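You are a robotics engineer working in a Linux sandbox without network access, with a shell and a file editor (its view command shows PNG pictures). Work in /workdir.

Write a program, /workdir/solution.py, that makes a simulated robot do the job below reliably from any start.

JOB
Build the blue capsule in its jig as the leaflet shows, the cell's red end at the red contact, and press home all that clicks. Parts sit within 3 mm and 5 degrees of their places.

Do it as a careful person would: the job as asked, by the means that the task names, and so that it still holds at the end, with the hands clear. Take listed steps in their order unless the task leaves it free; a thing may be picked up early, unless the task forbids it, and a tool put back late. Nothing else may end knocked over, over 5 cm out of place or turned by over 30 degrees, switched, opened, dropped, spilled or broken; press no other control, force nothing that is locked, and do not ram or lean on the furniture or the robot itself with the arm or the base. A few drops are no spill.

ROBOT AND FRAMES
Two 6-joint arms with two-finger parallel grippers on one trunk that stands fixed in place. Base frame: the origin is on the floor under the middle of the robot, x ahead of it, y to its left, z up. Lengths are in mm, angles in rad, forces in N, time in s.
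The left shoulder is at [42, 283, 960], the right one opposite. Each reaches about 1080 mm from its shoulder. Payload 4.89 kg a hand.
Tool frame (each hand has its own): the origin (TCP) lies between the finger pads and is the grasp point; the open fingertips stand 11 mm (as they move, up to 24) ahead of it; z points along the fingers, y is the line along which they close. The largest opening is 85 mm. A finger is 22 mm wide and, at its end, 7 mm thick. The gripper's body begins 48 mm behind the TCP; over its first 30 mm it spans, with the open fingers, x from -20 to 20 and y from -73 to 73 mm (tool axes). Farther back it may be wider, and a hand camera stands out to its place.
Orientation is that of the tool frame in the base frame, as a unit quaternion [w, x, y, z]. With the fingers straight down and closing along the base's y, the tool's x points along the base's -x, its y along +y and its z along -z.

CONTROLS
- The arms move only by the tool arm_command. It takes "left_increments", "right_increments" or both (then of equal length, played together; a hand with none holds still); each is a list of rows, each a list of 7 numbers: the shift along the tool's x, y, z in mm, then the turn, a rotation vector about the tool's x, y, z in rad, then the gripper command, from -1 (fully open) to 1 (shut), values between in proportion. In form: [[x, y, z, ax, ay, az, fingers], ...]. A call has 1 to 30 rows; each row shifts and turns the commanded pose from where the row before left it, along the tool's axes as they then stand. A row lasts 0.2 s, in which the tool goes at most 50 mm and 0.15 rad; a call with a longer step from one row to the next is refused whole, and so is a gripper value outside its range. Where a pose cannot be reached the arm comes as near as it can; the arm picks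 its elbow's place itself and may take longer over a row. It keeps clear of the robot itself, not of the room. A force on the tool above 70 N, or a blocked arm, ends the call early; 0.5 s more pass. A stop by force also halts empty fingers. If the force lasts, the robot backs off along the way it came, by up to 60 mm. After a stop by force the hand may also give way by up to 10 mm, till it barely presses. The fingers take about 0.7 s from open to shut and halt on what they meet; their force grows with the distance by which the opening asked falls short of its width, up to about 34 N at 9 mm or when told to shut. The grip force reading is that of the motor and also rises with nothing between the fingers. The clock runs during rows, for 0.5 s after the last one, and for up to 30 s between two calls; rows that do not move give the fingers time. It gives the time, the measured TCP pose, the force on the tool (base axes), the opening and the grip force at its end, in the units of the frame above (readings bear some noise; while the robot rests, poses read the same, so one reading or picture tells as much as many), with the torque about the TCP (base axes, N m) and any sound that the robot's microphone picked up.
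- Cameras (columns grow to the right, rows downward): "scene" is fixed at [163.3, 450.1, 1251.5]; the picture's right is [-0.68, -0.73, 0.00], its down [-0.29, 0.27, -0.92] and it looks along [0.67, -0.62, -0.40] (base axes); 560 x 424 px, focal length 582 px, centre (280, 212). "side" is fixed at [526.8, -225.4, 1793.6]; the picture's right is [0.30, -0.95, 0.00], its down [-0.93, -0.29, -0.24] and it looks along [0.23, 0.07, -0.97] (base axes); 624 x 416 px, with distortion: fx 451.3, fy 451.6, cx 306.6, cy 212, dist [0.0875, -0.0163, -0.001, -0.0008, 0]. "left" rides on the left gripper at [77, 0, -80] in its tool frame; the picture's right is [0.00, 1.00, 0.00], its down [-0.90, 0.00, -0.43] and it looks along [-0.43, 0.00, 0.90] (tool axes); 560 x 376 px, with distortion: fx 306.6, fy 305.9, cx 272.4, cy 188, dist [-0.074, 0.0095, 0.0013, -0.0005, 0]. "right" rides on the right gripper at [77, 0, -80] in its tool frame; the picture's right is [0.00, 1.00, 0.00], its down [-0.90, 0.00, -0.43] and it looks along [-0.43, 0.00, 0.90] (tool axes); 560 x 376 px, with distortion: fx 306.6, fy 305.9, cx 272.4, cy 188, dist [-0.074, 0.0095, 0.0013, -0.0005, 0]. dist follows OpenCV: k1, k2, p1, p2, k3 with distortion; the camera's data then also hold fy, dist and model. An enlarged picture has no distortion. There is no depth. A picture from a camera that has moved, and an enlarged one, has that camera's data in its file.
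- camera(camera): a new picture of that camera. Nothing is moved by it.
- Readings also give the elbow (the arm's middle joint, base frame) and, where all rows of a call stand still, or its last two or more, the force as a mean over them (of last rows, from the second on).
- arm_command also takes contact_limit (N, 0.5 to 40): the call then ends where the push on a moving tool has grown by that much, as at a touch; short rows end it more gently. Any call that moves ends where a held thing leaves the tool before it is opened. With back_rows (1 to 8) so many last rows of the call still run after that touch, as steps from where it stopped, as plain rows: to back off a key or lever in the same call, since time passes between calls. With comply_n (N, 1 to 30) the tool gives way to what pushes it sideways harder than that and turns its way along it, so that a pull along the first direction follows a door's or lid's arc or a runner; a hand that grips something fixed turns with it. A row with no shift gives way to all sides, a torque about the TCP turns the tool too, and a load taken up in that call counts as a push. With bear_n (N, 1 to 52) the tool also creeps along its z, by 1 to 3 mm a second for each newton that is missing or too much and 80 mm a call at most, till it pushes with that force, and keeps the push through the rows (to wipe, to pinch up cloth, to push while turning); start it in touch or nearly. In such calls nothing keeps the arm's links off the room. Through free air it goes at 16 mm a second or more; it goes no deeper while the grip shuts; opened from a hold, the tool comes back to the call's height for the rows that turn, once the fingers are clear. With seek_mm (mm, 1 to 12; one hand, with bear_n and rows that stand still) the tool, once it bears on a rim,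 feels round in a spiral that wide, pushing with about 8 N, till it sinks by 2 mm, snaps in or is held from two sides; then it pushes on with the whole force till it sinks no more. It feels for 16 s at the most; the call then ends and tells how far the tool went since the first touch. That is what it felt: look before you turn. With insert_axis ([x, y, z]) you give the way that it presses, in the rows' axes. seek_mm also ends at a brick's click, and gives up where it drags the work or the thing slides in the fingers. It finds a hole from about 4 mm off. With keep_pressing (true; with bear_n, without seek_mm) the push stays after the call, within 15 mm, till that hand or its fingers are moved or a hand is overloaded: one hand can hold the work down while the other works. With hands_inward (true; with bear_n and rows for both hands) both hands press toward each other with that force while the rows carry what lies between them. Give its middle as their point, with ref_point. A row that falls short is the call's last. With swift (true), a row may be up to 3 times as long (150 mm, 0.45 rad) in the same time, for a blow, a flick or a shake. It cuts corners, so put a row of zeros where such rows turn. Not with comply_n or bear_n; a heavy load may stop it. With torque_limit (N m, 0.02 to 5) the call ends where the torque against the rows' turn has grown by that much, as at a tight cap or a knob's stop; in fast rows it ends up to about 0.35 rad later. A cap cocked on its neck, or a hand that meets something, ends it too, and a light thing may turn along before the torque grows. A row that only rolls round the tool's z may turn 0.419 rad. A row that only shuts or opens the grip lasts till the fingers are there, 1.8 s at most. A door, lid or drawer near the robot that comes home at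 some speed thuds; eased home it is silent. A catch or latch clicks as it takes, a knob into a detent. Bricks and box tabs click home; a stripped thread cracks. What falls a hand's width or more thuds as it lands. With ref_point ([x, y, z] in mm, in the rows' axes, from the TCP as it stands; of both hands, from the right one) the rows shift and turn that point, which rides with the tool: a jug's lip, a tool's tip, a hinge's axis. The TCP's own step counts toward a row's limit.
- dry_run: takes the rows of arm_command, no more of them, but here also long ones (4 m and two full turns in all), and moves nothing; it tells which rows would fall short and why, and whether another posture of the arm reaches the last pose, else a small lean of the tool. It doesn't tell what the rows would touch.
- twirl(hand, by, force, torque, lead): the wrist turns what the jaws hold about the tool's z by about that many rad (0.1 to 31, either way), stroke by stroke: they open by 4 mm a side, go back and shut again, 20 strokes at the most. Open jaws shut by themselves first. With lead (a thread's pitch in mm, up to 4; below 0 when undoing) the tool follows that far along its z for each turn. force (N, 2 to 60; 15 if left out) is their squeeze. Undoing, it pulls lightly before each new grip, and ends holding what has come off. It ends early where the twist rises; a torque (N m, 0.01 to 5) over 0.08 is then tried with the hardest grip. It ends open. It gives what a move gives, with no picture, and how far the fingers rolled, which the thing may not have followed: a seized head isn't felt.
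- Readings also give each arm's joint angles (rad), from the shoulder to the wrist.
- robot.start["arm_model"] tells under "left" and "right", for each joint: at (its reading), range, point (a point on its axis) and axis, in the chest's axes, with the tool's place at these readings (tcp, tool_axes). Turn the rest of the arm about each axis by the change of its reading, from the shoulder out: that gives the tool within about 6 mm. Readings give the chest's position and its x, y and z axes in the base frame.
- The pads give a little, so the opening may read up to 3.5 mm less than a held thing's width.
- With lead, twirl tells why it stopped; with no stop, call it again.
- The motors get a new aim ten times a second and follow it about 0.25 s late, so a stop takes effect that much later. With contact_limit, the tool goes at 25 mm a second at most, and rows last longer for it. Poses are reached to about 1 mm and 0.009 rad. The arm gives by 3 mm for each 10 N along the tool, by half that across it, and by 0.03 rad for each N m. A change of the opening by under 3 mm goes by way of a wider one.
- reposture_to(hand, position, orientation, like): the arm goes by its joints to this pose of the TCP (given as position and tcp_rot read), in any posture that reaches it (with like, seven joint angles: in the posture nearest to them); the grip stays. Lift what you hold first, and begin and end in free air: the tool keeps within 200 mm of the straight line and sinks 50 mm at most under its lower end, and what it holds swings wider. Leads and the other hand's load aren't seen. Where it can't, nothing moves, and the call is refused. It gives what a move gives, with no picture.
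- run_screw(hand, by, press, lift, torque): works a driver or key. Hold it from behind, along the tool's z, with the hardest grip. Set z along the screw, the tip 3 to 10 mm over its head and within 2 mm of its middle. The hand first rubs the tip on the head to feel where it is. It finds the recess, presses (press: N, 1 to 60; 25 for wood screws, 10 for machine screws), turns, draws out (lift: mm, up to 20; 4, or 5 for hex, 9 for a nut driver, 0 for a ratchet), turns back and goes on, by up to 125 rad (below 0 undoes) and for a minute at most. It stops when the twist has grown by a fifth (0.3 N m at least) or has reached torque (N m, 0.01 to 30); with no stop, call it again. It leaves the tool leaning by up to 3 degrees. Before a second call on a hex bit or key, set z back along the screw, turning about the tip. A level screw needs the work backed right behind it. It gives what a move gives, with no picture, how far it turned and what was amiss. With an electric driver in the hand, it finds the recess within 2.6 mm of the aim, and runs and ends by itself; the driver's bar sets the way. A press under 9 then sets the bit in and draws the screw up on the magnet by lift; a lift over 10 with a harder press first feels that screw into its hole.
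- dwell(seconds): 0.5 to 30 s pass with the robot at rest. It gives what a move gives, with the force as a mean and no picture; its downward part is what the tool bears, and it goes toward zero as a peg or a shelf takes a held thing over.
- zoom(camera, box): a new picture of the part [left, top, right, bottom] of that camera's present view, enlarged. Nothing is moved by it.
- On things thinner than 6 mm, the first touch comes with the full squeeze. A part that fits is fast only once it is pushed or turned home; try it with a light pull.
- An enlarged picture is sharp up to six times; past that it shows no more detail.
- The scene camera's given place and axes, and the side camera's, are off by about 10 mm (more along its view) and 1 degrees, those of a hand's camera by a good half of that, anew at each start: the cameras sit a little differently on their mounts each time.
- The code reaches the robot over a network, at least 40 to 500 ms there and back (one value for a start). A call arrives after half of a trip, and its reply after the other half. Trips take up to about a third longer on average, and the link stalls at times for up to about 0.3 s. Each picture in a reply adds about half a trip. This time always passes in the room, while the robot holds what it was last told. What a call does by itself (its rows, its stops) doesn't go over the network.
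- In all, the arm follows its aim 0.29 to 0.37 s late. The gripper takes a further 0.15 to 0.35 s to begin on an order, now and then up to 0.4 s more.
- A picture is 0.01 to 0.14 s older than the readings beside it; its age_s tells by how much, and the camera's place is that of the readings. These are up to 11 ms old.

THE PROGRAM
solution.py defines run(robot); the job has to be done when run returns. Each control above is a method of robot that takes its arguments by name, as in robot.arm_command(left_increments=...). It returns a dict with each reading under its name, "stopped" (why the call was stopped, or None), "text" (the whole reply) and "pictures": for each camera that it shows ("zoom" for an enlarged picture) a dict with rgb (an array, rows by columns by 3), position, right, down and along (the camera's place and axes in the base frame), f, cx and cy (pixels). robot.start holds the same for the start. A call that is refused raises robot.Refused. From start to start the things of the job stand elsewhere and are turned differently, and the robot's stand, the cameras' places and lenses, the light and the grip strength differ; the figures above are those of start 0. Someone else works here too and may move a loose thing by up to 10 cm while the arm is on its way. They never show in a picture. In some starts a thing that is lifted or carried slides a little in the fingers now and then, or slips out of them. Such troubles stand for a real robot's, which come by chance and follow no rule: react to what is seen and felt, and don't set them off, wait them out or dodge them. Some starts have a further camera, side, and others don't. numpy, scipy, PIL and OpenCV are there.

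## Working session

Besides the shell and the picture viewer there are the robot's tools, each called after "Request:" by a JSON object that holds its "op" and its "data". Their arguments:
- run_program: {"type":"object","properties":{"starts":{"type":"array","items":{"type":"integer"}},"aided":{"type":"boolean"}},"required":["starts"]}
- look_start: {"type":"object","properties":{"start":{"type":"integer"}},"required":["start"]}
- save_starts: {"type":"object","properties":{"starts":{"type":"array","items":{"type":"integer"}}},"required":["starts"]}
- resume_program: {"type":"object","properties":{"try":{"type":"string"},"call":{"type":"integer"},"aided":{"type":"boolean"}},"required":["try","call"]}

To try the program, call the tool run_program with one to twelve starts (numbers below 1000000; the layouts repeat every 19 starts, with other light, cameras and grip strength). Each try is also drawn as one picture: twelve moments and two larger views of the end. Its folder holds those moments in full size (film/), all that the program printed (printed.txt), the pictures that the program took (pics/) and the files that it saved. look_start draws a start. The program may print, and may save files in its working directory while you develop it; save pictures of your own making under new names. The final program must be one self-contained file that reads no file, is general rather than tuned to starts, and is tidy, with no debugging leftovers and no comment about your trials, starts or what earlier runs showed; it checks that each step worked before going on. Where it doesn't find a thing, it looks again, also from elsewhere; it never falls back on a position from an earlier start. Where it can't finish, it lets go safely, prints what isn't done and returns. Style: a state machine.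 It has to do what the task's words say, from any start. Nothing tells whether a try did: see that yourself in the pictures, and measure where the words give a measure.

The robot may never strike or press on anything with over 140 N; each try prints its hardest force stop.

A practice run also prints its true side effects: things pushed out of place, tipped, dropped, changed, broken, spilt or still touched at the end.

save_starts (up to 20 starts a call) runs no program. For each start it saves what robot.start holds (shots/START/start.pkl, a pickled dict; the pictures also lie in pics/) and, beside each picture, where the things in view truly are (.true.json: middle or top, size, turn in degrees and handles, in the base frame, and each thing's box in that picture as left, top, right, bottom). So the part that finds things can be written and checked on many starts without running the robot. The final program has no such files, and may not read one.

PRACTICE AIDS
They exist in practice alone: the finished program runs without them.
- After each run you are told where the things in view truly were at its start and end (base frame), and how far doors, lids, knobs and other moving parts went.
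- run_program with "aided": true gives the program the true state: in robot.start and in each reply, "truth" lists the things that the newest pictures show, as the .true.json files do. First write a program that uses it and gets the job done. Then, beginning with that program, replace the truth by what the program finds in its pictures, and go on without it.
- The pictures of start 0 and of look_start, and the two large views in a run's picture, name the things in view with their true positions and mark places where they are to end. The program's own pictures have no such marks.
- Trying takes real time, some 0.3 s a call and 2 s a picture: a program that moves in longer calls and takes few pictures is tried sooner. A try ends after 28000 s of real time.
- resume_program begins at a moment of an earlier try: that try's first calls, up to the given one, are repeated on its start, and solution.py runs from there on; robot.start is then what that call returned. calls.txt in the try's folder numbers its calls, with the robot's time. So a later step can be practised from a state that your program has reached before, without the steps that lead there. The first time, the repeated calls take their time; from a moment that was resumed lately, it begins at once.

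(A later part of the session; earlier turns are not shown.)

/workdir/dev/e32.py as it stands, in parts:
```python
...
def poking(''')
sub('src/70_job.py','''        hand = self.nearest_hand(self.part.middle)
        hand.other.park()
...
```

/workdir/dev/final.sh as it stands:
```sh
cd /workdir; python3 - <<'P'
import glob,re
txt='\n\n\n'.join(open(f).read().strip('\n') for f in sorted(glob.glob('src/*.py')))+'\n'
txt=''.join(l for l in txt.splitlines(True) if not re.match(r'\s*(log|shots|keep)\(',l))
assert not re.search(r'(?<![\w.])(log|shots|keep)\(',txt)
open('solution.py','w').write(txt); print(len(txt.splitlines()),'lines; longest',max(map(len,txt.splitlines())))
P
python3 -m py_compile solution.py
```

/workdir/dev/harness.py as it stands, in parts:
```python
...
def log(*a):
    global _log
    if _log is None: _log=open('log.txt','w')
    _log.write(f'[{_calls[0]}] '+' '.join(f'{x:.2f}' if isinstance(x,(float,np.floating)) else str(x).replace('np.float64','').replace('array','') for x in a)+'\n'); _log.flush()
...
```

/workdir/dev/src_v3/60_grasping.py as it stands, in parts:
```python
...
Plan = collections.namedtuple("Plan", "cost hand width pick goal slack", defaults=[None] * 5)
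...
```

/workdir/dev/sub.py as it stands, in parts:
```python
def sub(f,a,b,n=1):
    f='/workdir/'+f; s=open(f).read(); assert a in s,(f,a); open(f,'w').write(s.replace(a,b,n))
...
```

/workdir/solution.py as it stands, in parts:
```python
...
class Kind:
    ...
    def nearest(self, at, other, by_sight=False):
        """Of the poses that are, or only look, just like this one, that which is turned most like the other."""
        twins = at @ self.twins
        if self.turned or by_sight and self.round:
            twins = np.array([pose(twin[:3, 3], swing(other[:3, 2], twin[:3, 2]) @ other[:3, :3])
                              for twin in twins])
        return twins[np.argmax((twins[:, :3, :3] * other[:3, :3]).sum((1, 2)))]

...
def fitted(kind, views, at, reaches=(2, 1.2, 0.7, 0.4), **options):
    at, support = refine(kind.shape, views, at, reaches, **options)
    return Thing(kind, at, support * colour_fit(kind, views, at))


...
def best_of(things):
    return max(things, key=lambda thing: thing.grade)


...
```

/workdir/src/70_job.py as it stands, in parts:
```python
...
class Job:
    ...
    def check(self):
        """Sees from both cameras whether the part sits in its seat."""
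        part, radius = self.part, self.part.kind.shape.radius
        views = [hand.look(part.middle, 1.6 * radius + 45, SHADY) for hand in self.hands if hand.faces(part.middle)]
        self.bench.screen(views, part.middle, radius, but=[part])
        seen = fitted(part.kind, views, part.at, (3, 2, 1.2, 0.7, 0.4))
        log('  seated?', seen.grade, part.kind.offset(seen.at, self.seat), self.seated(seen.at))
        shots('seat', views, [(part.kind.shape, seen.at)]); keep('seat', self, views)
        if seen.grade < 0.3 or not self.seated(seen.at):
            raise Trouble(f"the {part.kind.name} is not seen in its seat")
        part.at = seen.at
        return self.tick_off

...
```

```bash
cd /workdir; cat dev/sub.py; cat dev/t50.py; cat dev/x2.py; cat src/60_grasping.py; sed -n 1,142p src/65_handling.py; grep -h "plan .*FERRY" runs/041*/printed.txt runs/039*/printed.txt | awk '{print $3,$4,$5,$6,$7,$8,$9}' | sort -n | tail -30
```

```text
def sub(f,a,b,n=1):
    f='/workdir/'+f; s=open(f).read(); assert a in s,(f,a); open(f,'w').write(s.replace(a,b,n))
def between(f,a,b,new):
    f='/workdir/'+f; s=open(f).read(); i=s.index(a); j=s.index(b,i+1) if b else len(s); open(f,'w').write(s[:i]+new+s[j:])
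from dt import *
lib.log=lambda *a: print('   ',*a)
for f in sys.argv[1:]:
    j,st=restore('runs/'+f+'.pkl')
    if j.part not in j.bench.things: j.bench.things.append(j.part)
    t=time.time(); j.ferries=0; s=j.choose_grasp(); print(f,st,j.part.kind.name,j.part.middle,s.__name__,'%.1fs'%(time.time()-t))
    if s.__name__=='draw_near':
        class Stop(Exception): pass
        def tr(self,goal,*a,**k): print('    start',goal[:3,3]); raise Stop
        Fitter.travel=tr; Fitter.park=lambda *a,**k:None
        try: j.draw_near()
        except Stop: pass
        except Trouble as e: print('   ',e)
CASES=[('039_start244',300),('039_start246',151),('039_start243',503),('039_start221',899)]
def run(robot):
    r=_Robot(robot)
    def miss(c):
        j,s=restore('/workdir/runs/%s/s%04d.pkl'%c,r)
        return sum(length(np.array(h.reply[h.name+'_position'])-robot.start[h.name+'_position']) for h in j.hands)
    c=min(CASES,key=miss); _calls[0]=c[1]
    j,s=restore('/workdir/runs/%s/s%04d.pkl'%c,r); j.presses=0; j.troubles=j.searches=0; n=len(j.built)
    drive(j,getattr(j,s),lambda j,s:len(j.built)>n or j.troubles>2 or j.searches>2)
    print(c,'built',n,'->',len(j.built))
# --------------------------------------------------------------------- choosing a grasp

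Plan = collections.namedtuple("Plan", "cost hand width pick goal slack", defaults=[None] * 5)
NO_PLAN = Plan(np.inf)
PICK_PLAY, RELEASE_PLAY = 8.0, 5.0  # how much wider than the part the fingers open
CRAMPED = {8: 0.15, 4: 0.5, 2: 1.5, 1: np.inf}  # what it costs to pass within so many mm of something


def way_out(tool):
    """The steepest direction in which the open fingers leave a part."""
    closing = tool[:3, 1]
    return unit(Z - closing * closing[2])


def stance_costs(hand, tools, openings, terrain, exact=True, gap=1.2):
    """How awkward these tool poses are; infinite where the hand can't be. Roughly, they cost less."""
    tilt, slope = angle_between(tools[:, :3, 2], -Z), np.abs(tools[:, 2, 1])
    costs = np.where((tilt < 1.15) & (slope < 0.7), 1.5 * tilt ** 2 + 3 * slope ** 2, np.inf)
    live = np.flatnonzero(np.isfinite(costs))
    if len(live):
        spare, roll = hand.spare_reach(shifted(tools[live], 30 * Z)), np.abs(hand.angles(tools[live])[3])
        costs[live] += (np.where(spare > 8, 0.6 * np.maximum(1 - spare / 60, 0), np.inf)
                        + 0.03 * roll + 2 * np.maximum(roll - 2.5, 0))
    tips = np.concatenate([fingertip_points(opening, 3.3 if exact else 30) for opening in openings])
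    live = np.flatnonzero(np.isfinite(costs))
    for batch in np.array_split(live, len(live) * len(tips) // 300000 + 1):
        points = apply(tools[batch], tips)
        for margin, cost in CRAMPED.items():
            tight = terrain.headroom(points, margin) < gap
            batch, points = batch[tight], points[tight]
            costs[batch] += cost
    live = np.flatnonzero(np.isfinite(costs))
    if len(live):
        body = body_points(max(openings))[np.s_[:] if exact else np.s_[::12]]
        costs[live[(terrain.headroom(apply(tools[live], body), 12) < 4)
                   | (terrain.headroom(hand.balls(tools[live]), 45) < 45)]] = np.inf
    return costs


def cheapest_grasp(hand, grasps, ends, terrain, to_beat):
    """The grasp that suits both ends of a carry. Each end is a choice of poses for the part.

    All pairings are costed roughly; only those that could be the best are looked at closely.
    """
    tools = [end[None] @ grasps.tools[:, None] for end in ends]
    openings = [(grasps.width, grasps.width + play) for play in (PICK_PLAY, RELEASE_PLAY)]
    costs, live = [np.full(at.shape[:2], np.inf) for at in tools], grasps.costs < to_beat
    for table, at, opening in zip(costs, tools, openings):
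        table[live] = stance_costs(hand, at[live].reshape(-1, 4, 4), opening, terrain, False).reshape(-1, at.shape[1])
        live &= np.isfinite(table.min(1))
    rough = [np.ones(table.shape, bool) for table in costs]
    while True:
        totals = grasps.costs + costs[0].min(1) + 1.5 * costs[1].min(1)
        leading = np.argsort(totals)[:min(40, np.sum(totals < to_beat))]
        if not len(leading):
            return NO_PLAN
        choices = [table[leading].argmin(1) for table in costs]
        first, pick, place = leading[0], choices[0][0], choices[1][0]
        if not rough[0][first, pick] and not rough[1][first, place]:
            return Plan(totals[first], hand, grasps.width, tools[0][first, pick],
                        ends[1][place] @ inverse(ends[0][pick]) @ ends[0][0], grasps.slack)
        for end, choice in enumerate(choices):
            new = rough[end][leading, choice]
            cells = leading[new], choice[new]
            costs[end][cells] = stance_costs(hand, tools[end][cells], openings[end], terrain)
            rough[end][cells] = False


def plan_carry(hands, terrain, starts, goals, grasp_sets):
    """The easiest way for one of the hands to take a thing to one of the goals.

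    The starts are the thing's pose and then those that are just like it.
    """
    best = NO_PLAN
    for hand, grasps in itertools.product(hands, grasp_sets):
        if len(grasps.tools):
            plan = cheapest_grasp(hand, grasps, (starts, goals), terrain, best.cost)
            best = plan if plan.hand else best
    return best


def resting_places(bench, hands, thing, ways_up, yaws):
    """Sets of poses for a thing, in these ways up, each on a roomy spot that the hands reach; the best first."""
    terrain, shape = bench.terrain(but=[thing]), thing.kind.shape
    bare = np.zeros(terrain.SIZE, np.uint8)
    cv2.fillConvexPoly(bare, (bench.table - terrain.CORNER)[:, ::-1].astype(np.int32), 1)
    bare[terrain.maps[0] > bench.level + 3] = 0
    spots = np.stack(grid(np.arange(600, 1000, 10), np.arange(-500, 500, 10), [bench.level]), -1)
    spare = cv2.distanceTransform(bare, cv2.DIST_L2, 5).take(terrain.cells(spots)) - min(shape.radius, 40)
    far = np.max([length((spots - hand.base)[:, :2]) for hand in hands], 0)
    costs = 0.03 * np.maximum(65 - spare, 0) + 0.005 * np.maximum(far - 840, 0) + far / 2000
    costs[spare <= 8] = np.inf
    poses = (spin(yaws[:, None] * Z)[:, None] @ ways_up).reshape(-1, 4, 4)
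    poses = shifted(poses, -np.c_[apply(poses, shape.middle)[:, :2], apply(poses, shape.corners)[..., 2].min(1)])
    while np.isfinite(costs.min()):
        spot = spots[costs.argmin()]
        fits = terrain.heights(apply(poses, shape.probes) + spot, 8).max(1) < bench.level + 3
        if fits.any():
            yield shifted(poses[fits], spot)
        costs[length(spots - spot) < (70 if fits.any() else 15)] = np.inf
# ------------------------------------------------------------------------ handling parts

Stroke = collections.namedtuple("Stroke", "tool way length gap side")


def poking(points, axes):
    """Tool poses with these axes at which the lowest end of the shut fingertips stands 3 mm over these points."""
    tips = fingertip_points(0, 30) @ axes.transpose(0, 2, 1)
    lowest = tips[..., 2].min(1)
    weights = np.exp((lowest[:, None] - tips[..., 2]) / 6)[..., None]
    return pose(points - np.c_[(weights * tips[..., :2]).sum(1) / weights.sum(1), lowest - 3], axes)


class Fitter(Hand):
    """A hand that takes, fits and presses parts."""

    @property
    def load_at(self):
        return self.at @ self.load.at

    def holds(self):
        return self.load is not None and self.opening > max(self.load_width - 5, 2)

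    def fly(self, poses, opening=None):
        super().fly(poses, opening)
        if self.load and not self.holds():
            raise Trouble(f"the {self.load.kind.name} slipped out of the fingers")

    def tool_for(self, at):
        """The tool pose that puts the load at this pose."""
        return at @ inverse(self.load.at)

    def inspect(self, place, radius):
        """Close views of a place from several sides."""
        views, distance = [], max(190, 2.3 * radius)
        for slant in (0.95, 0.6, 0.35):
            self.go_and_see(place, [distance, distance + 70, distance + 160], lambda tools, sights: (
                np.abs(angle_between(sights, Z) - slant) + sameness(sights, views, place)))
            views.append(self.look(place, 2 * radius + 12))
        return views

    def clear_of(self, thing, tool):
        """The shift that takes the fingers from a grasp to just above the thing."""
        way = way_out(tool)
        rise = (apply(thing.at, thing.kind.shape.corners)[:, 2].max()
                - apply(tool, fingertip_points(30, 30))[:, 2].min())
        return way * (rise + 12) / way[2]

    def take(self, thing, plan):
        """From above a thing, goes down, grips it and lifts it."""
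        above = self.aim.copy()
        if not self.approach(plan.pick[:3, 3], 5):
            self.move(above, step=10)
            raise Trouble(f"the fingers met something beside the {thing.kind.name}")
        self.set_fingers(0)
        if not plan.width - plan.slack < self.opening < plan.width + 2:
            self.set_fingers(plan.width + PICK_PLAY)
            self.move(above, step=10)
            raise Trouble(f"the grip on the {thing.kind.name} failed")
        self.load, self.load_width = thing, min(plan.width, round(self.opening) + 2.0)
        self.bench.things.remove(thing)
        thing.at = inverse(self.at) @ thing.at
        thing.at[1, 3] -= apply(thing.at, np.array(thing.kind.hold.centre))[1]
        self.move(shifted(self.aim, 15 * Z), step=5)

    def gauge_load(self, views):
        """Fits the load's pose in the fingers to these views; it may have slid or turned there."""
        kind, expected = self.load.kind, self.load_at

        def judged(thing):
            """Whatever else it does, a held part stays midway between the pads."""
            held = inverse(self.at) @ kind.nearest(thing.at, expected, by_sight=True)
            astray = abs(apply(held, np.array(kind.hold.centre))[1]) + 15 * abs(held[1, 2] - self.load.at[1, 2])
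            return Thing(kind, held, thing.grade - 0.1 * max(astray - 2, 0))

        seen = judged(fitted(kind, views, expected, (3, 2, 1.2, 0.7, 0.4)))
        if seen.grade < SURE_GRADE:
            other = judged(recognise(kind, views, apply(expected, kind.shape.middle), 10, -np.inf))
            log('      searched', other.grade, kind.offset(other.at, self.load.at))
            seen = other if other.grade > seen.grade + 0.05 else seen
        log('    in hand', seen.grade, kind.offset(seen.at, self.load.at))
        if seen.grade < 0.3:
            raise Trouble(f"the {kind.name} is not seen between the fingers")
        self.load.at = seen.at

    def handiest(self, goals):
        """Of these poses for the load, that which the hand takes most easily; None if it can't."""
        tools, width = self.tool_for(goals), self.load_width
        costs = stance_costs(self, tools, (width, width + RELEASE_PLAY), self.bench.terrain(), gap=0)
        costs += 0.3 * length(np.transpose(self.angles(tools)[1:]) - self.angles(self.aim)[1:])
        return goals[costs.argmin()] if np.isfinite(costs.min()) else None

    def back_off(self):
        """Goes straight up out of whatever is near. A load that is held fast down there is let go."""
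        self.set_fingers(self.asked_opening)
        lack = min(FLYING_HEIGHT - self.headroom(self.aim, [self.opening]), 80)
        if lack > 2 and self.feel(lack * Z, 14, step=5) and self.holds():
            self.release()

    def creep(self, height, force):
        """Lets the load sink to a height by steps that never push harder than this. Tells whether it did."""
        for _ in range(16):
            push = max(self.force[2], 0)
            if self.load_at[2, 3] < height or push > 0.85 * force or not self.holds():
                break
            self.follow([shifted(self.aim, -min((force - push) / STIFFNESS, 1.5) * Z)] * 3)
            log('      creep', self.load_at[:3,3]-height*Z, self.force)
        return self.load_at[2, 3] < height

    def seek(self, force, radius):
        """Bears down on the load and feels round with it till it sinks."""
        self.follow([self.aim] * 3, bear_n=force, seek_mm=radius, insert_axis=[*map(float, -self.aim[2, :3])])
        log('    seek', self.load_at[:3,3], self.force)

    def lower(self, goal, limit, step=2.0):
        """Lowers the load till it bears with this force. Gives its height above the goal."""
        self.feel((goal[2, 3] - self.load_at[2, 3] - 2 - 0.4 * limit) * Z, limit, step)
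        log('    lower', limit, self.load_at[:3,3]-goal[:3,3], 'F', self.force)
        return self.load_at[2, 3] - goal[2, 3]

    def release(self, play=RELEASE_PLAY):
        """Lets go of the load and draws the fingers off it."""
        thing, self.load.at = self.load, self.load_at
        self.load = None
        self.bench.things.append(thing)
        self.set_fingers(self.load_width + play)
        self.move(shifted(self.aim, self.clear_of(thing, self.aim)), step=6)

    def press(self, point, force):
        """Presses straight down on a point with the shut fingertips."""
        yaw, azimuth, slant = grid(around(12), around(8), [0, 0.2, 0.4, 0.6])
        tools = poking(point, axes_from(direction(yaw), -direction(azimuth, slant)))
        costs = stance_costs(self, tools, [0], self.bench.terrain()) + 2 * slant
        costs += 0.1 * np.abs(self.angles(tools)[3] - self.angles(self.aim)[3])
        if not np.isfinite(costs.min()):
            raise Trouble(f"the {self.name} hand can't get at the place to press")
        above = tools[costs.argmin()]
        self.travel(above, 0)
        self.feel(-(8 + 0.4 * force) * Z, force, step=1.5)
        log('    press', force, apply(self.at, fingertip_points(0, 30))[:, 2].min()-point[2], 'F', self.force)
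        self.move(shifted(above, 10 * Z), step=6)
```

```bash
cd /workdir; ls runs | tail -40; grep -a "plan " runs/039*/printed.txt runs/037*/printed.txt runs/038*/printed.txt runs/041*/printed.txt | head -5; ls runs/039_start221 | head -30; cat dev/harness.py
```

```text
036_start212
036_start213
037_start214
037_start215
037_start216
037_start217
037_start218
037_start219
037_start220
037_start221
037_start222
037_start223
037_start224
037_start225
038_start226
038_start227
038_start228
038_start229
038_start230
038_start231
038_start232
038_start233
038_start234
038_start235
038_start236
038_start237
039_start219
039_start220
039_start221
039_start238
039_start239
039_start240
039_start241
039_start242
039_start243
039_start244
039_start245
039_start246
040_start246
041_start244
calls.txt
film
film.png
k0099_pan.pkl
k0105_loc.pkl
k0121_loc.pkl
k0132_hand.pkl
k0150_loc.pkl
k0166_loc.pkl
k0183_loc.pkl
k0194_hand.pkl
k0206_seat.pkl
k0213_loc.pkl
k0225_hand.pkl
k0237_seat.pkl
k0244_loc.pkl
k0255_hand.pkl
k0267_seat.pkl
k0274_loc.pkl
k0291_loc.pkl
k0308_pan.pkl
k0314_loc.pkl
k0332_loc.pkl
k0343_hand.pkl
k0355_seat.pkl
k0362_loc.pkl
k0373_hand.pkl
k0385_seat.pkl
k0392_loc.pkl
k0408_loc.pkl
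# ---- dev harness
import os,pickle,time,io,sys,resource,traceback
np.set_printoptions(suppress=True,precision=2,linewidth=200)
_G=globals(); _calls=[0]; _log=None
def log(*a):
    global _log
    if _log is None: _log=open('log.txt','w')
    _log.write(f'[{_calls[0]}] '+' '.join(f'{x:.2f}' if isinstance(x,(float,np.floating)) else str(x).replace('np.float64','').replace('array','') for x in a)+'\n'); _log.flush()
def pstr(at): return f"{at[:3,3].round(1)} yaw {np.degrees(azimuth_of(at[:3,0])):.1f} tilt {np.degrees(angle_between(at[:3,2],Z)):.1f}"
def _named():
    d={k:v for k,v in _G.items() if isinstance(v,(Kind,type)) and not k.startswith('_')}
    d.update(B0=BLOCKS[0],B1=BLOCKS[1]); return d
class _P(pickle.Pickler):
    def persistent_id(s,o):
        if isinstance(o,_Robot): return 'robot'
        if isinstance(o,type) and o.__name__=='Refused': return 'refused'
        if isinstance(o,Terrain): return 'none'
        if isinstance(o,(Kind,type)):
            for k,v in _named().items():
                if v is o: return k
def save(name,o):
    with open(name,'wb') as f: _P(f).dump(o)
def restore(name,robot=None):
    class U(pickle.Unpickler):
        def persistent_load(s,k): return robot if k=='robot' else (robot.Refused if robot else Trouble) if k=='refused' else None if k=='none' else _named()[k]
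    o=U(open(name,'rb')).load(); j=o[0] if isinstance(o,tuple) else o
    if hasattr(j,'bench'): j.bench.drawn=None,None
    return o
class _Robot:
    def __init__(s,r): s.r=r; s.start=r.start; s.Refused=r.Refused
    def __getattr__(s,k):
        def f(**kw):
            _calls[0]+=1; out=getattr(s.r,k)(**kw)
            if k!='zoom':
                extra=[l for l in out['text'].split('\n') if not l.startswith(('left_','right_','clock','chest','left joints','right joints'))]
                if out.get('stopped') or any(e.strip() for e in extra): log('   reply',{a:b for a,b in kw.items() if 'incr' not in a},' / '.join(extra).replace(': the force on the tool changed by as much as was asked; the commanded pose now lies on the row\'s line, as far along as the tool got','')[:400])
            return out if k in('zoom','camera') else dict(out,pictures={})
        return f
def draw(view,items,gamma=.7):
    im=np.ascontiguousarray(((view.picture['rgb'][...,::-1]/255.)**gamma*255).astype('uint8'))
    for shape,at in items:
        t=Trace(shape,view,at,500)
        if len(t.index)<2: continue
        t.match(at,.5)
        good=(np.abs(t.offset)<max(1.2,.35*t.per_mm))&(t.score>.1)
        for p,g in zip(view.pixels(apply(at,t.points)),good):
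            cv2.circle(im,tuple((p*8).astype(int)),6,(0,255,255) if g else (255,0,255),-1,cv2.LINE_AA,3)
    return im
def shots(name,views,items):
    if not views: return
    cv2.imwrite(f'v{_calls[0]:04d}_{name}.jpg',np.hstack([cv2.resize(draw(v,items),(560,376)) for v in views]))
def keep(name,j,views):
    import copy
    vs=[copy.copy(v) for v in views]
    for v in vs: v.image=None; v.screens=None; v.hands=v.hands.astype('f4')
    save(f'k{_calls[0]:04d}_{name}.pkl',(j,vs))
def kept(f):
    j,vs=restore(f)
    for v in vs: v.image=cv2.GaussianBlur(v.picture["rgb"].astype(np.uint16) * 256, (0, 0), 0.7); v.screens=v.hands
    return j,vs
def drive(j,state,until=None):
    import faulthandler
    wd=open('watchdog.txt','w'); t0=os.stat('watchdog.txt').st_mtime
    try:
        while state:
            log('STATE',state.__name__,len(j.built),'cpu %.0f'%time.process_time(),'clock',max(h.reply['clock'] for h in j.hands))
            if state.__name__ not in ('look_round','calibrate'): j.overviews={}
            for h in j.hands: h.reply=dict(h.reply,pictures={})
            save(f's{_calls[0]:04d}.pkl',(j,state.__name__))
            if until and until(j,state): break
            if os.stat('log.txt').st_mtime-t0>2400: print('REAL TIME UP'); break
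            faulthandler.dump_traceback_later(500,exit=True,file=wd)
            state=j.advance(state)
    except Exception: log(traceback.format_exc()); print("CRASH")
    faulthandler.cancel_dump_traceback_later()
def ticket():
    import os
        try: os.mkdir(f'/workdir/dev/tickets/{n}'); return n
        except FileExistsError: pass
_restore=restore
def restore(name,robot=None):
    o=_restore(name,robot); j=o[0] if isinstance(o,tuple) else o
    if isinstance(j,Job) and 'done' not in j.__dict__: b=j.__dict__.pop('built'); j.done=b+[None]*(12-len(b))
    return o
```

```bash
cd /workdir; grep -a "plan " runs/03[4-9]*/log.txt runs/041*/log.txt | awk '{print $3,$1,$4,$5,$6,$7,$8,$9,$10, ($0~/FERRY/?"FERRY":"")}' | sort -n | tail -30; ls runs | grep -E "start(17|36|55|74|93|112|131|150|169|188|207|226|245)$"; cat dev/t52.py | head -20
```

```text
7.84 runs/035_start192/log.txt:[246] best 2.17 right w 13.94 tilt 44.65 FERRY
8.00 runs/034_start191/log.txt:[459] best 3.84 left w 13.94 tilt 33.75 FERRY
8.00 runs/037_start218/log.txt:[841] best 4.33 right w 13.92 tilt 34.00 FERRY
8.04 runs/035_start201/log.txt:[665] best 4.32 left w 13.92 tilt 34.45 FERRY
8.04 runs/039_start220/log.txt:[713] best 4.32 left w 13.92 tilt 33.75 FERRY
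8.05 runs/035_start191/log.txt:[498] best 2.32 left w 13.94 tilt 45.31 
8.13 runs/035_start192/log.txt:[176] best 2.18 right w 13.94 tilt 33.61 FERRY
8.19 runs/037_start215/log.txt:[1006] best 4.33 left w 13.92 tilt 55.75 FERRY
8.26 runs/035_start192/log.txt:[479] best 2.18 left w 13.94 tilt 45.53 FERRY
8.48 runs/037_start220/log.txt:[600] best 4.33 left w 13.92 tilt 45.75 FERRY
8.53 runs/035_start192/log.txt:[515] best 2.18 right w 13.94 tilt 32.94 FERRY
8.58 runs/039_start220/log.txt:[901] best 4.33 left w 13.92 tilt 34.23 FERRY
8.69 runs/035_start191/log.txt:[191] best 2.31 right w 13.94 tilt 42.80 
8.70 runs/039_start221/log.txt:[744] best 4.33 right w 15.00 tilt 34.38 FERRY
8.75 runs/035_start191/log.txt:[394] best 2.32 right w 13.94 tilt 45.57 
8.76 runs/035_start191/log.txt:[341] best 2.31 right w 13.94 tilt 46.35 
8.79 runs/035_start191/log.txt:[174] best 2.31 right w 13.94 tilt 44.15 
8.82 runs/035_start191/log.txt:[411] best 2.31 right w 13.94 tilt 43.67 
8.88 runs/039_start239/log.txt:[203] best 2.12 left w 33.00 tilt 14.32 FERRY
8.98 runs/041_start244/log.txt:[387] best 2.63 right w 24.00 tilt 0.00 FERRY
9.00 runs/037_start222/log.txt:[206] best 4.89 right w 30.00 tilt 45.84 FERRY
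9.32 runs/034_start187/log.txt:[294] best 2.19 right w 30.00 tilt 26.82 FERRY
9.44 runs/037_start218/log.txt:[922] best 4.31 right w 18.94 tilt 13.00 FERRY
9.52 runs/039_start242/log.txt:[801] best 3.84 right w 13.94 tilt 55.94 FERRY
9.67 runs/034_start187/log.txt:[277] best 2.19 right w 30.00 tilt 26.82 FERRY
9.79 runs/035_start191/log.txt:[123] best 2.31 right w 13.94 tilt 44.52 
10.12 runs/037_start222/log.txt:[188] best 4.89 right w 33.00 tilt 45.84 FERRY
11.36 runs/035_start194/log.txt:[594] best 4.07 left w 13.94 tilt 33.57 FERRY
22.93 runs/041_start244/log.txt:[336] best 2.63 right w 39.00 tilt 0.00 FERRY
22.96 runs/041_start244/log.txt:[320] best 2.63 right w 39.00 tilt 0.00 FERRY
008_start17
020_start112
023_start131
029_start150
032_start169
034_start188
036_start207
038_start226
039_start245
from dt import *
for f in sys.argv[1:]:
    j,st=restore('runs/'+f+'.pkl'); p=j.part; T=j.bench.terrain(but=[p]); print(f)
    for h in j.hands:
        print(h.name,'reach by tilt',[ (t,round(float(h.spare_reach(pose(p.middle+30*Z-20*direction(0,np.pi-t),axes_from(Y,direction(0,np.pi-t))))))) for t in (0,.2,.4,.6,.8,1.)])
    for g in p.kind.rough_grasps(p.at):
        if not len(g.tools): continue
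        tools=p.at@g.tools; w=g.width
        for h in j.hands:
            reach=h.spare_reach(shifted(tools,30*Z))>8
            tips=np.concatenate([fingertip_points(o,3.3) for o in (w,w+8)])
            tp=T.headroom(apply(tools,tips),1)>=1.2; body=T.headroom(apply(tools,body_points(w+8)),12)>=4; balls=T.headroom(h.balls(tools),45)>=45
            print(' ',w,h.name,len(tools),'reach',reach.sum(),'tips',tp.sum(),'body',body.sum(),'balls',balls.sum(),'r&t',(reach&tp).sum(),'r&t&b',(reach&tp&body).sum(),'all',(reach&tp&body&balls).sum())
```

```bash
cd /workdir; export OMP_NUM_THREADS=1; grep -a -n -E "rake|draw_near" runs/034_start188/log.txt runs/039_start245/log.txt runs/032_start169/log.txt runs/035_start195/log.txt runs/037_start214/log.txt runs/032_start157/log.txt | head -30; cat dev/t51.py
```

```text
runs/034_start188/log.txt:280:[499] STATE draw_near 8 cpu 78 clock 1015.60
runs/034_start188/log.txt:281:[499]   rake -2.70 [-1.    0.01 -0.  ] 80.00 64.90 0.60 0.00 0.00
runs/034_start188/log.txt:286:[511] STATE draw_near 8 cpu 80 clock 1045.00
runs/034_start188/log.txt:287:[511]   rake -2.69 [-0.93 -0.36 -0.  ] 80.00 54.08 0.60 0.00 0.00
runs/039_start245/log.txt:126:[279] STATE draw_near 2 cpu 38 clock 500.40
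runs/039_start245/log.txt:137:[332] STATE draw_near 2 cpu 55 clock 571.90
runs/039_start245/log.txt:155:[415] STATE draw_near 2 cpu 74 clock 681.60
runs/039_start245/log.txt:165:[434] STATE draw_near 2 cpu 82 clock 709.00
runs/039_start245/log.txt:176:[493] STATE draw_near 2 cpu 99 clock 780.10
runs/032_start169/log.txt:209:[367] STATE draw_near 8 cpu 48 clock 729.00
runs/032_start169/log.txt:210:[367]   rake -0.97 [-0.93 -0.36 -0.  ] 80.00 54.00 0.60
runs/035_start195/log.txt:360:[754] STATE draw_near 8 cpu 125 clock 1260.20
runs/035_start195/log.txt:361:[754]   rake -1.35 [-0.93 -0.37 -0.  ] 80.00 42.32 0.80 0.00 0.30
runs/035_start195/log.txt:430:[895] STATE draw_near 10 cpu 140 clock 1469.10
runs/035_start195/log.txt:431:[895]   rake -0.98 [-0.6  0.8 -0. ] 80.00 21.35 0.80 0.00 0.30
runs/035_start195/log.txt:435:[907] STATE draw_near 10 cpu 142 clock 1496.90
runs/035_start195/log.txt:436:[907]   rake -0.97 [-0.6  0.8 -0. ] 80.00 21.30 0.80 0.00 0.30
runs/035_start195/log.txt:440:[919] STATE draw_near 10 cpu 144 clock 1525.00
runs/035_start195/log.txt:441:[919]   rake -2.53 [-0.99  0.15 -0.  ] 80.00 30.02 0.80 0.00 0.00
runs/035_start195/log.txt:446:[931] STATE draw_near 10 cpu 147 clock 1551.00
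runs/035_start195/log.txt:447:[931]   rake -2.91 [-0.99  0.15 -0.  ] 80.00 27.04 0.60 0.00 0.00
runs/032_start157/log.txt:222:[395] STATE draw_near 8 cpu 49 clock 753.80
runs/032_start157/log.txt:223:[395]   rake -0.33 [-0.93 -0.37 -0.  ] 80.00 46.00 0.80
from dt import *
for f in sys.argv[1:]:
    j,st=restore('runs/'+f+'.pkl'); print(f,j.part.middle); print(j.bench.leaflet.corners.round())
    T=j.bench.terrain(but=[j.part]); m=j.part.middle
    for dx in range(40,-41,-10): print(dx,(T.heights(m+np.array([[dx,dy,0] for dy in range(60,-61,-10)]),0)-j.bench.level).round().astype(int))
```

```bash
cd /workdir; export OMP_NUM_THREADS=1; cat > dev/e33.py <<'E'
from sub import *
sub('src/70_job.py','''        seen = fitted(part.kind, views, part.at, (3, 2, 1.2, 0.7, 0.4))
        log('  seated?\'''','''        seen = best_of(fitted(part.kind, views, at, (3, 2, 1.2, 0.7, 0.4))
                       for at in (part.at, part.kind.nearest(self.seat, part.at)))
        log('  seated?\'''')
sub('src/60_grasping.py','''NO_PLAN = Plan(np.inf)
''','''NO_PLAN = Plan(np.inf)
MOST_COST = 14.0  # a grasp that costs more is too awkward to be tried
''')
sub('src/60_grasping.py','terrain, best.cost)','terrain, min(best.cost, MOST_COST))')
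E
cd dev; python3 e33.py; cd ..; bash dev/build.sh dev/harness.py dev/x2.py; cd dev; python3 t50.py 034_start188/s0499 032_start169/s0367 035_start195/s0754 032_start157/s0395 2>&1 | cut -c1-220; cd ..; cp dev/clean_v3.py solution.py
```

```text
Traceback (most recent call last):
  File "/workdir/dev/t50.py", line 4, in <module>
    j,st=restore('runs/'+f+'.pkl')
         ~~~~~~~^^^^^^^^^^^^^^^^^^
  File "/workdir/dev/lib.py", line 2542, in restore
    o=_restore(name,robot); j=o[0] if isinstance(o,tuple) else o
  File "/workdir/dev/lib.py", line 2485, in restore
    o=U(open(name,'rb')).load(); j=o[0] if isinstance(o,tuple) else o
        ~~~~^^^^^^^^^^^
FileNotFoundError: [Errno 2] No such file or directory: 'runs/034_start188/s0499.pkl'
```

```bash
cd /workdir; export OMP_NUM_THREADS=1; python3 dev/t50.py 034_start188/s0499 032_start169/s0367 035_start195/s0754 032_start157/s0395 2>&1 | cut -c1-220
```

```text
      plan 4.874592193288433 best 1.6927986302115952 right w 63.0 tilt 34.37746770784939 tip [26.064  0.951  8.449] FERRY [ 660.1 -120.1  740.1] yaw 61.3 tilt 0.4
034_start188/s0499 draw_near upper shell [1041.916 -426.548  752.144] pick 1.9s
      plan 5.7437240311745015 best 1.7129402606126274 right w 63.0 tilt 34.37746770784939 tip [34.337  0.772  8.88 ] FERRY [ 660.  -130.   740.3] yaw 61.4 tilt 0.3
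032_start169/s0367 draw_near upper shell [1041.719 -428.193  752.637] pick 1.3s
035_start195/s0754 draw_near upper shell [1064.223 -415.484  752.249] draw_near 1.4s
      rake -2.0102566997971643 [-0.929 -0.371 -0.   ] 80.0 18 9 0.0 0.19999999999999996
    start [1106.775 -411.98   805.7  ]
032_start157/s0395 draw_near upper shell [1065.518 -415.332  752.496] draw_near 1.4s
      rake -1.9984112061582917 [-0.929 -0.37  -0.   ] 80.0 18 9 0.0 0.19999999999999996
    start [1108.038 -411.848  805.838]
```

```bash
cd /workdir; export OMP_NUM_THREADS=1; bash dev/final.sh; awk 'length>120{print FILENAME": "FNR": "length}' solution.py; cp solution.py dev/clean_v4.py; rm -rf dev/src_v4; cp -r src dev/src_v4; grep -n "while " solution.py; python3 -m pyflakes solution.py 2>&1 | head; df -h . | tail -1
```

```text
2435 lines; longest 120
1651:    while True:
1694:    while np.isfinite(costs.min()):
2433:    while state:
python3.13: No module named pyflakes
/dev/vda        252G   51G   31G  62% /
```

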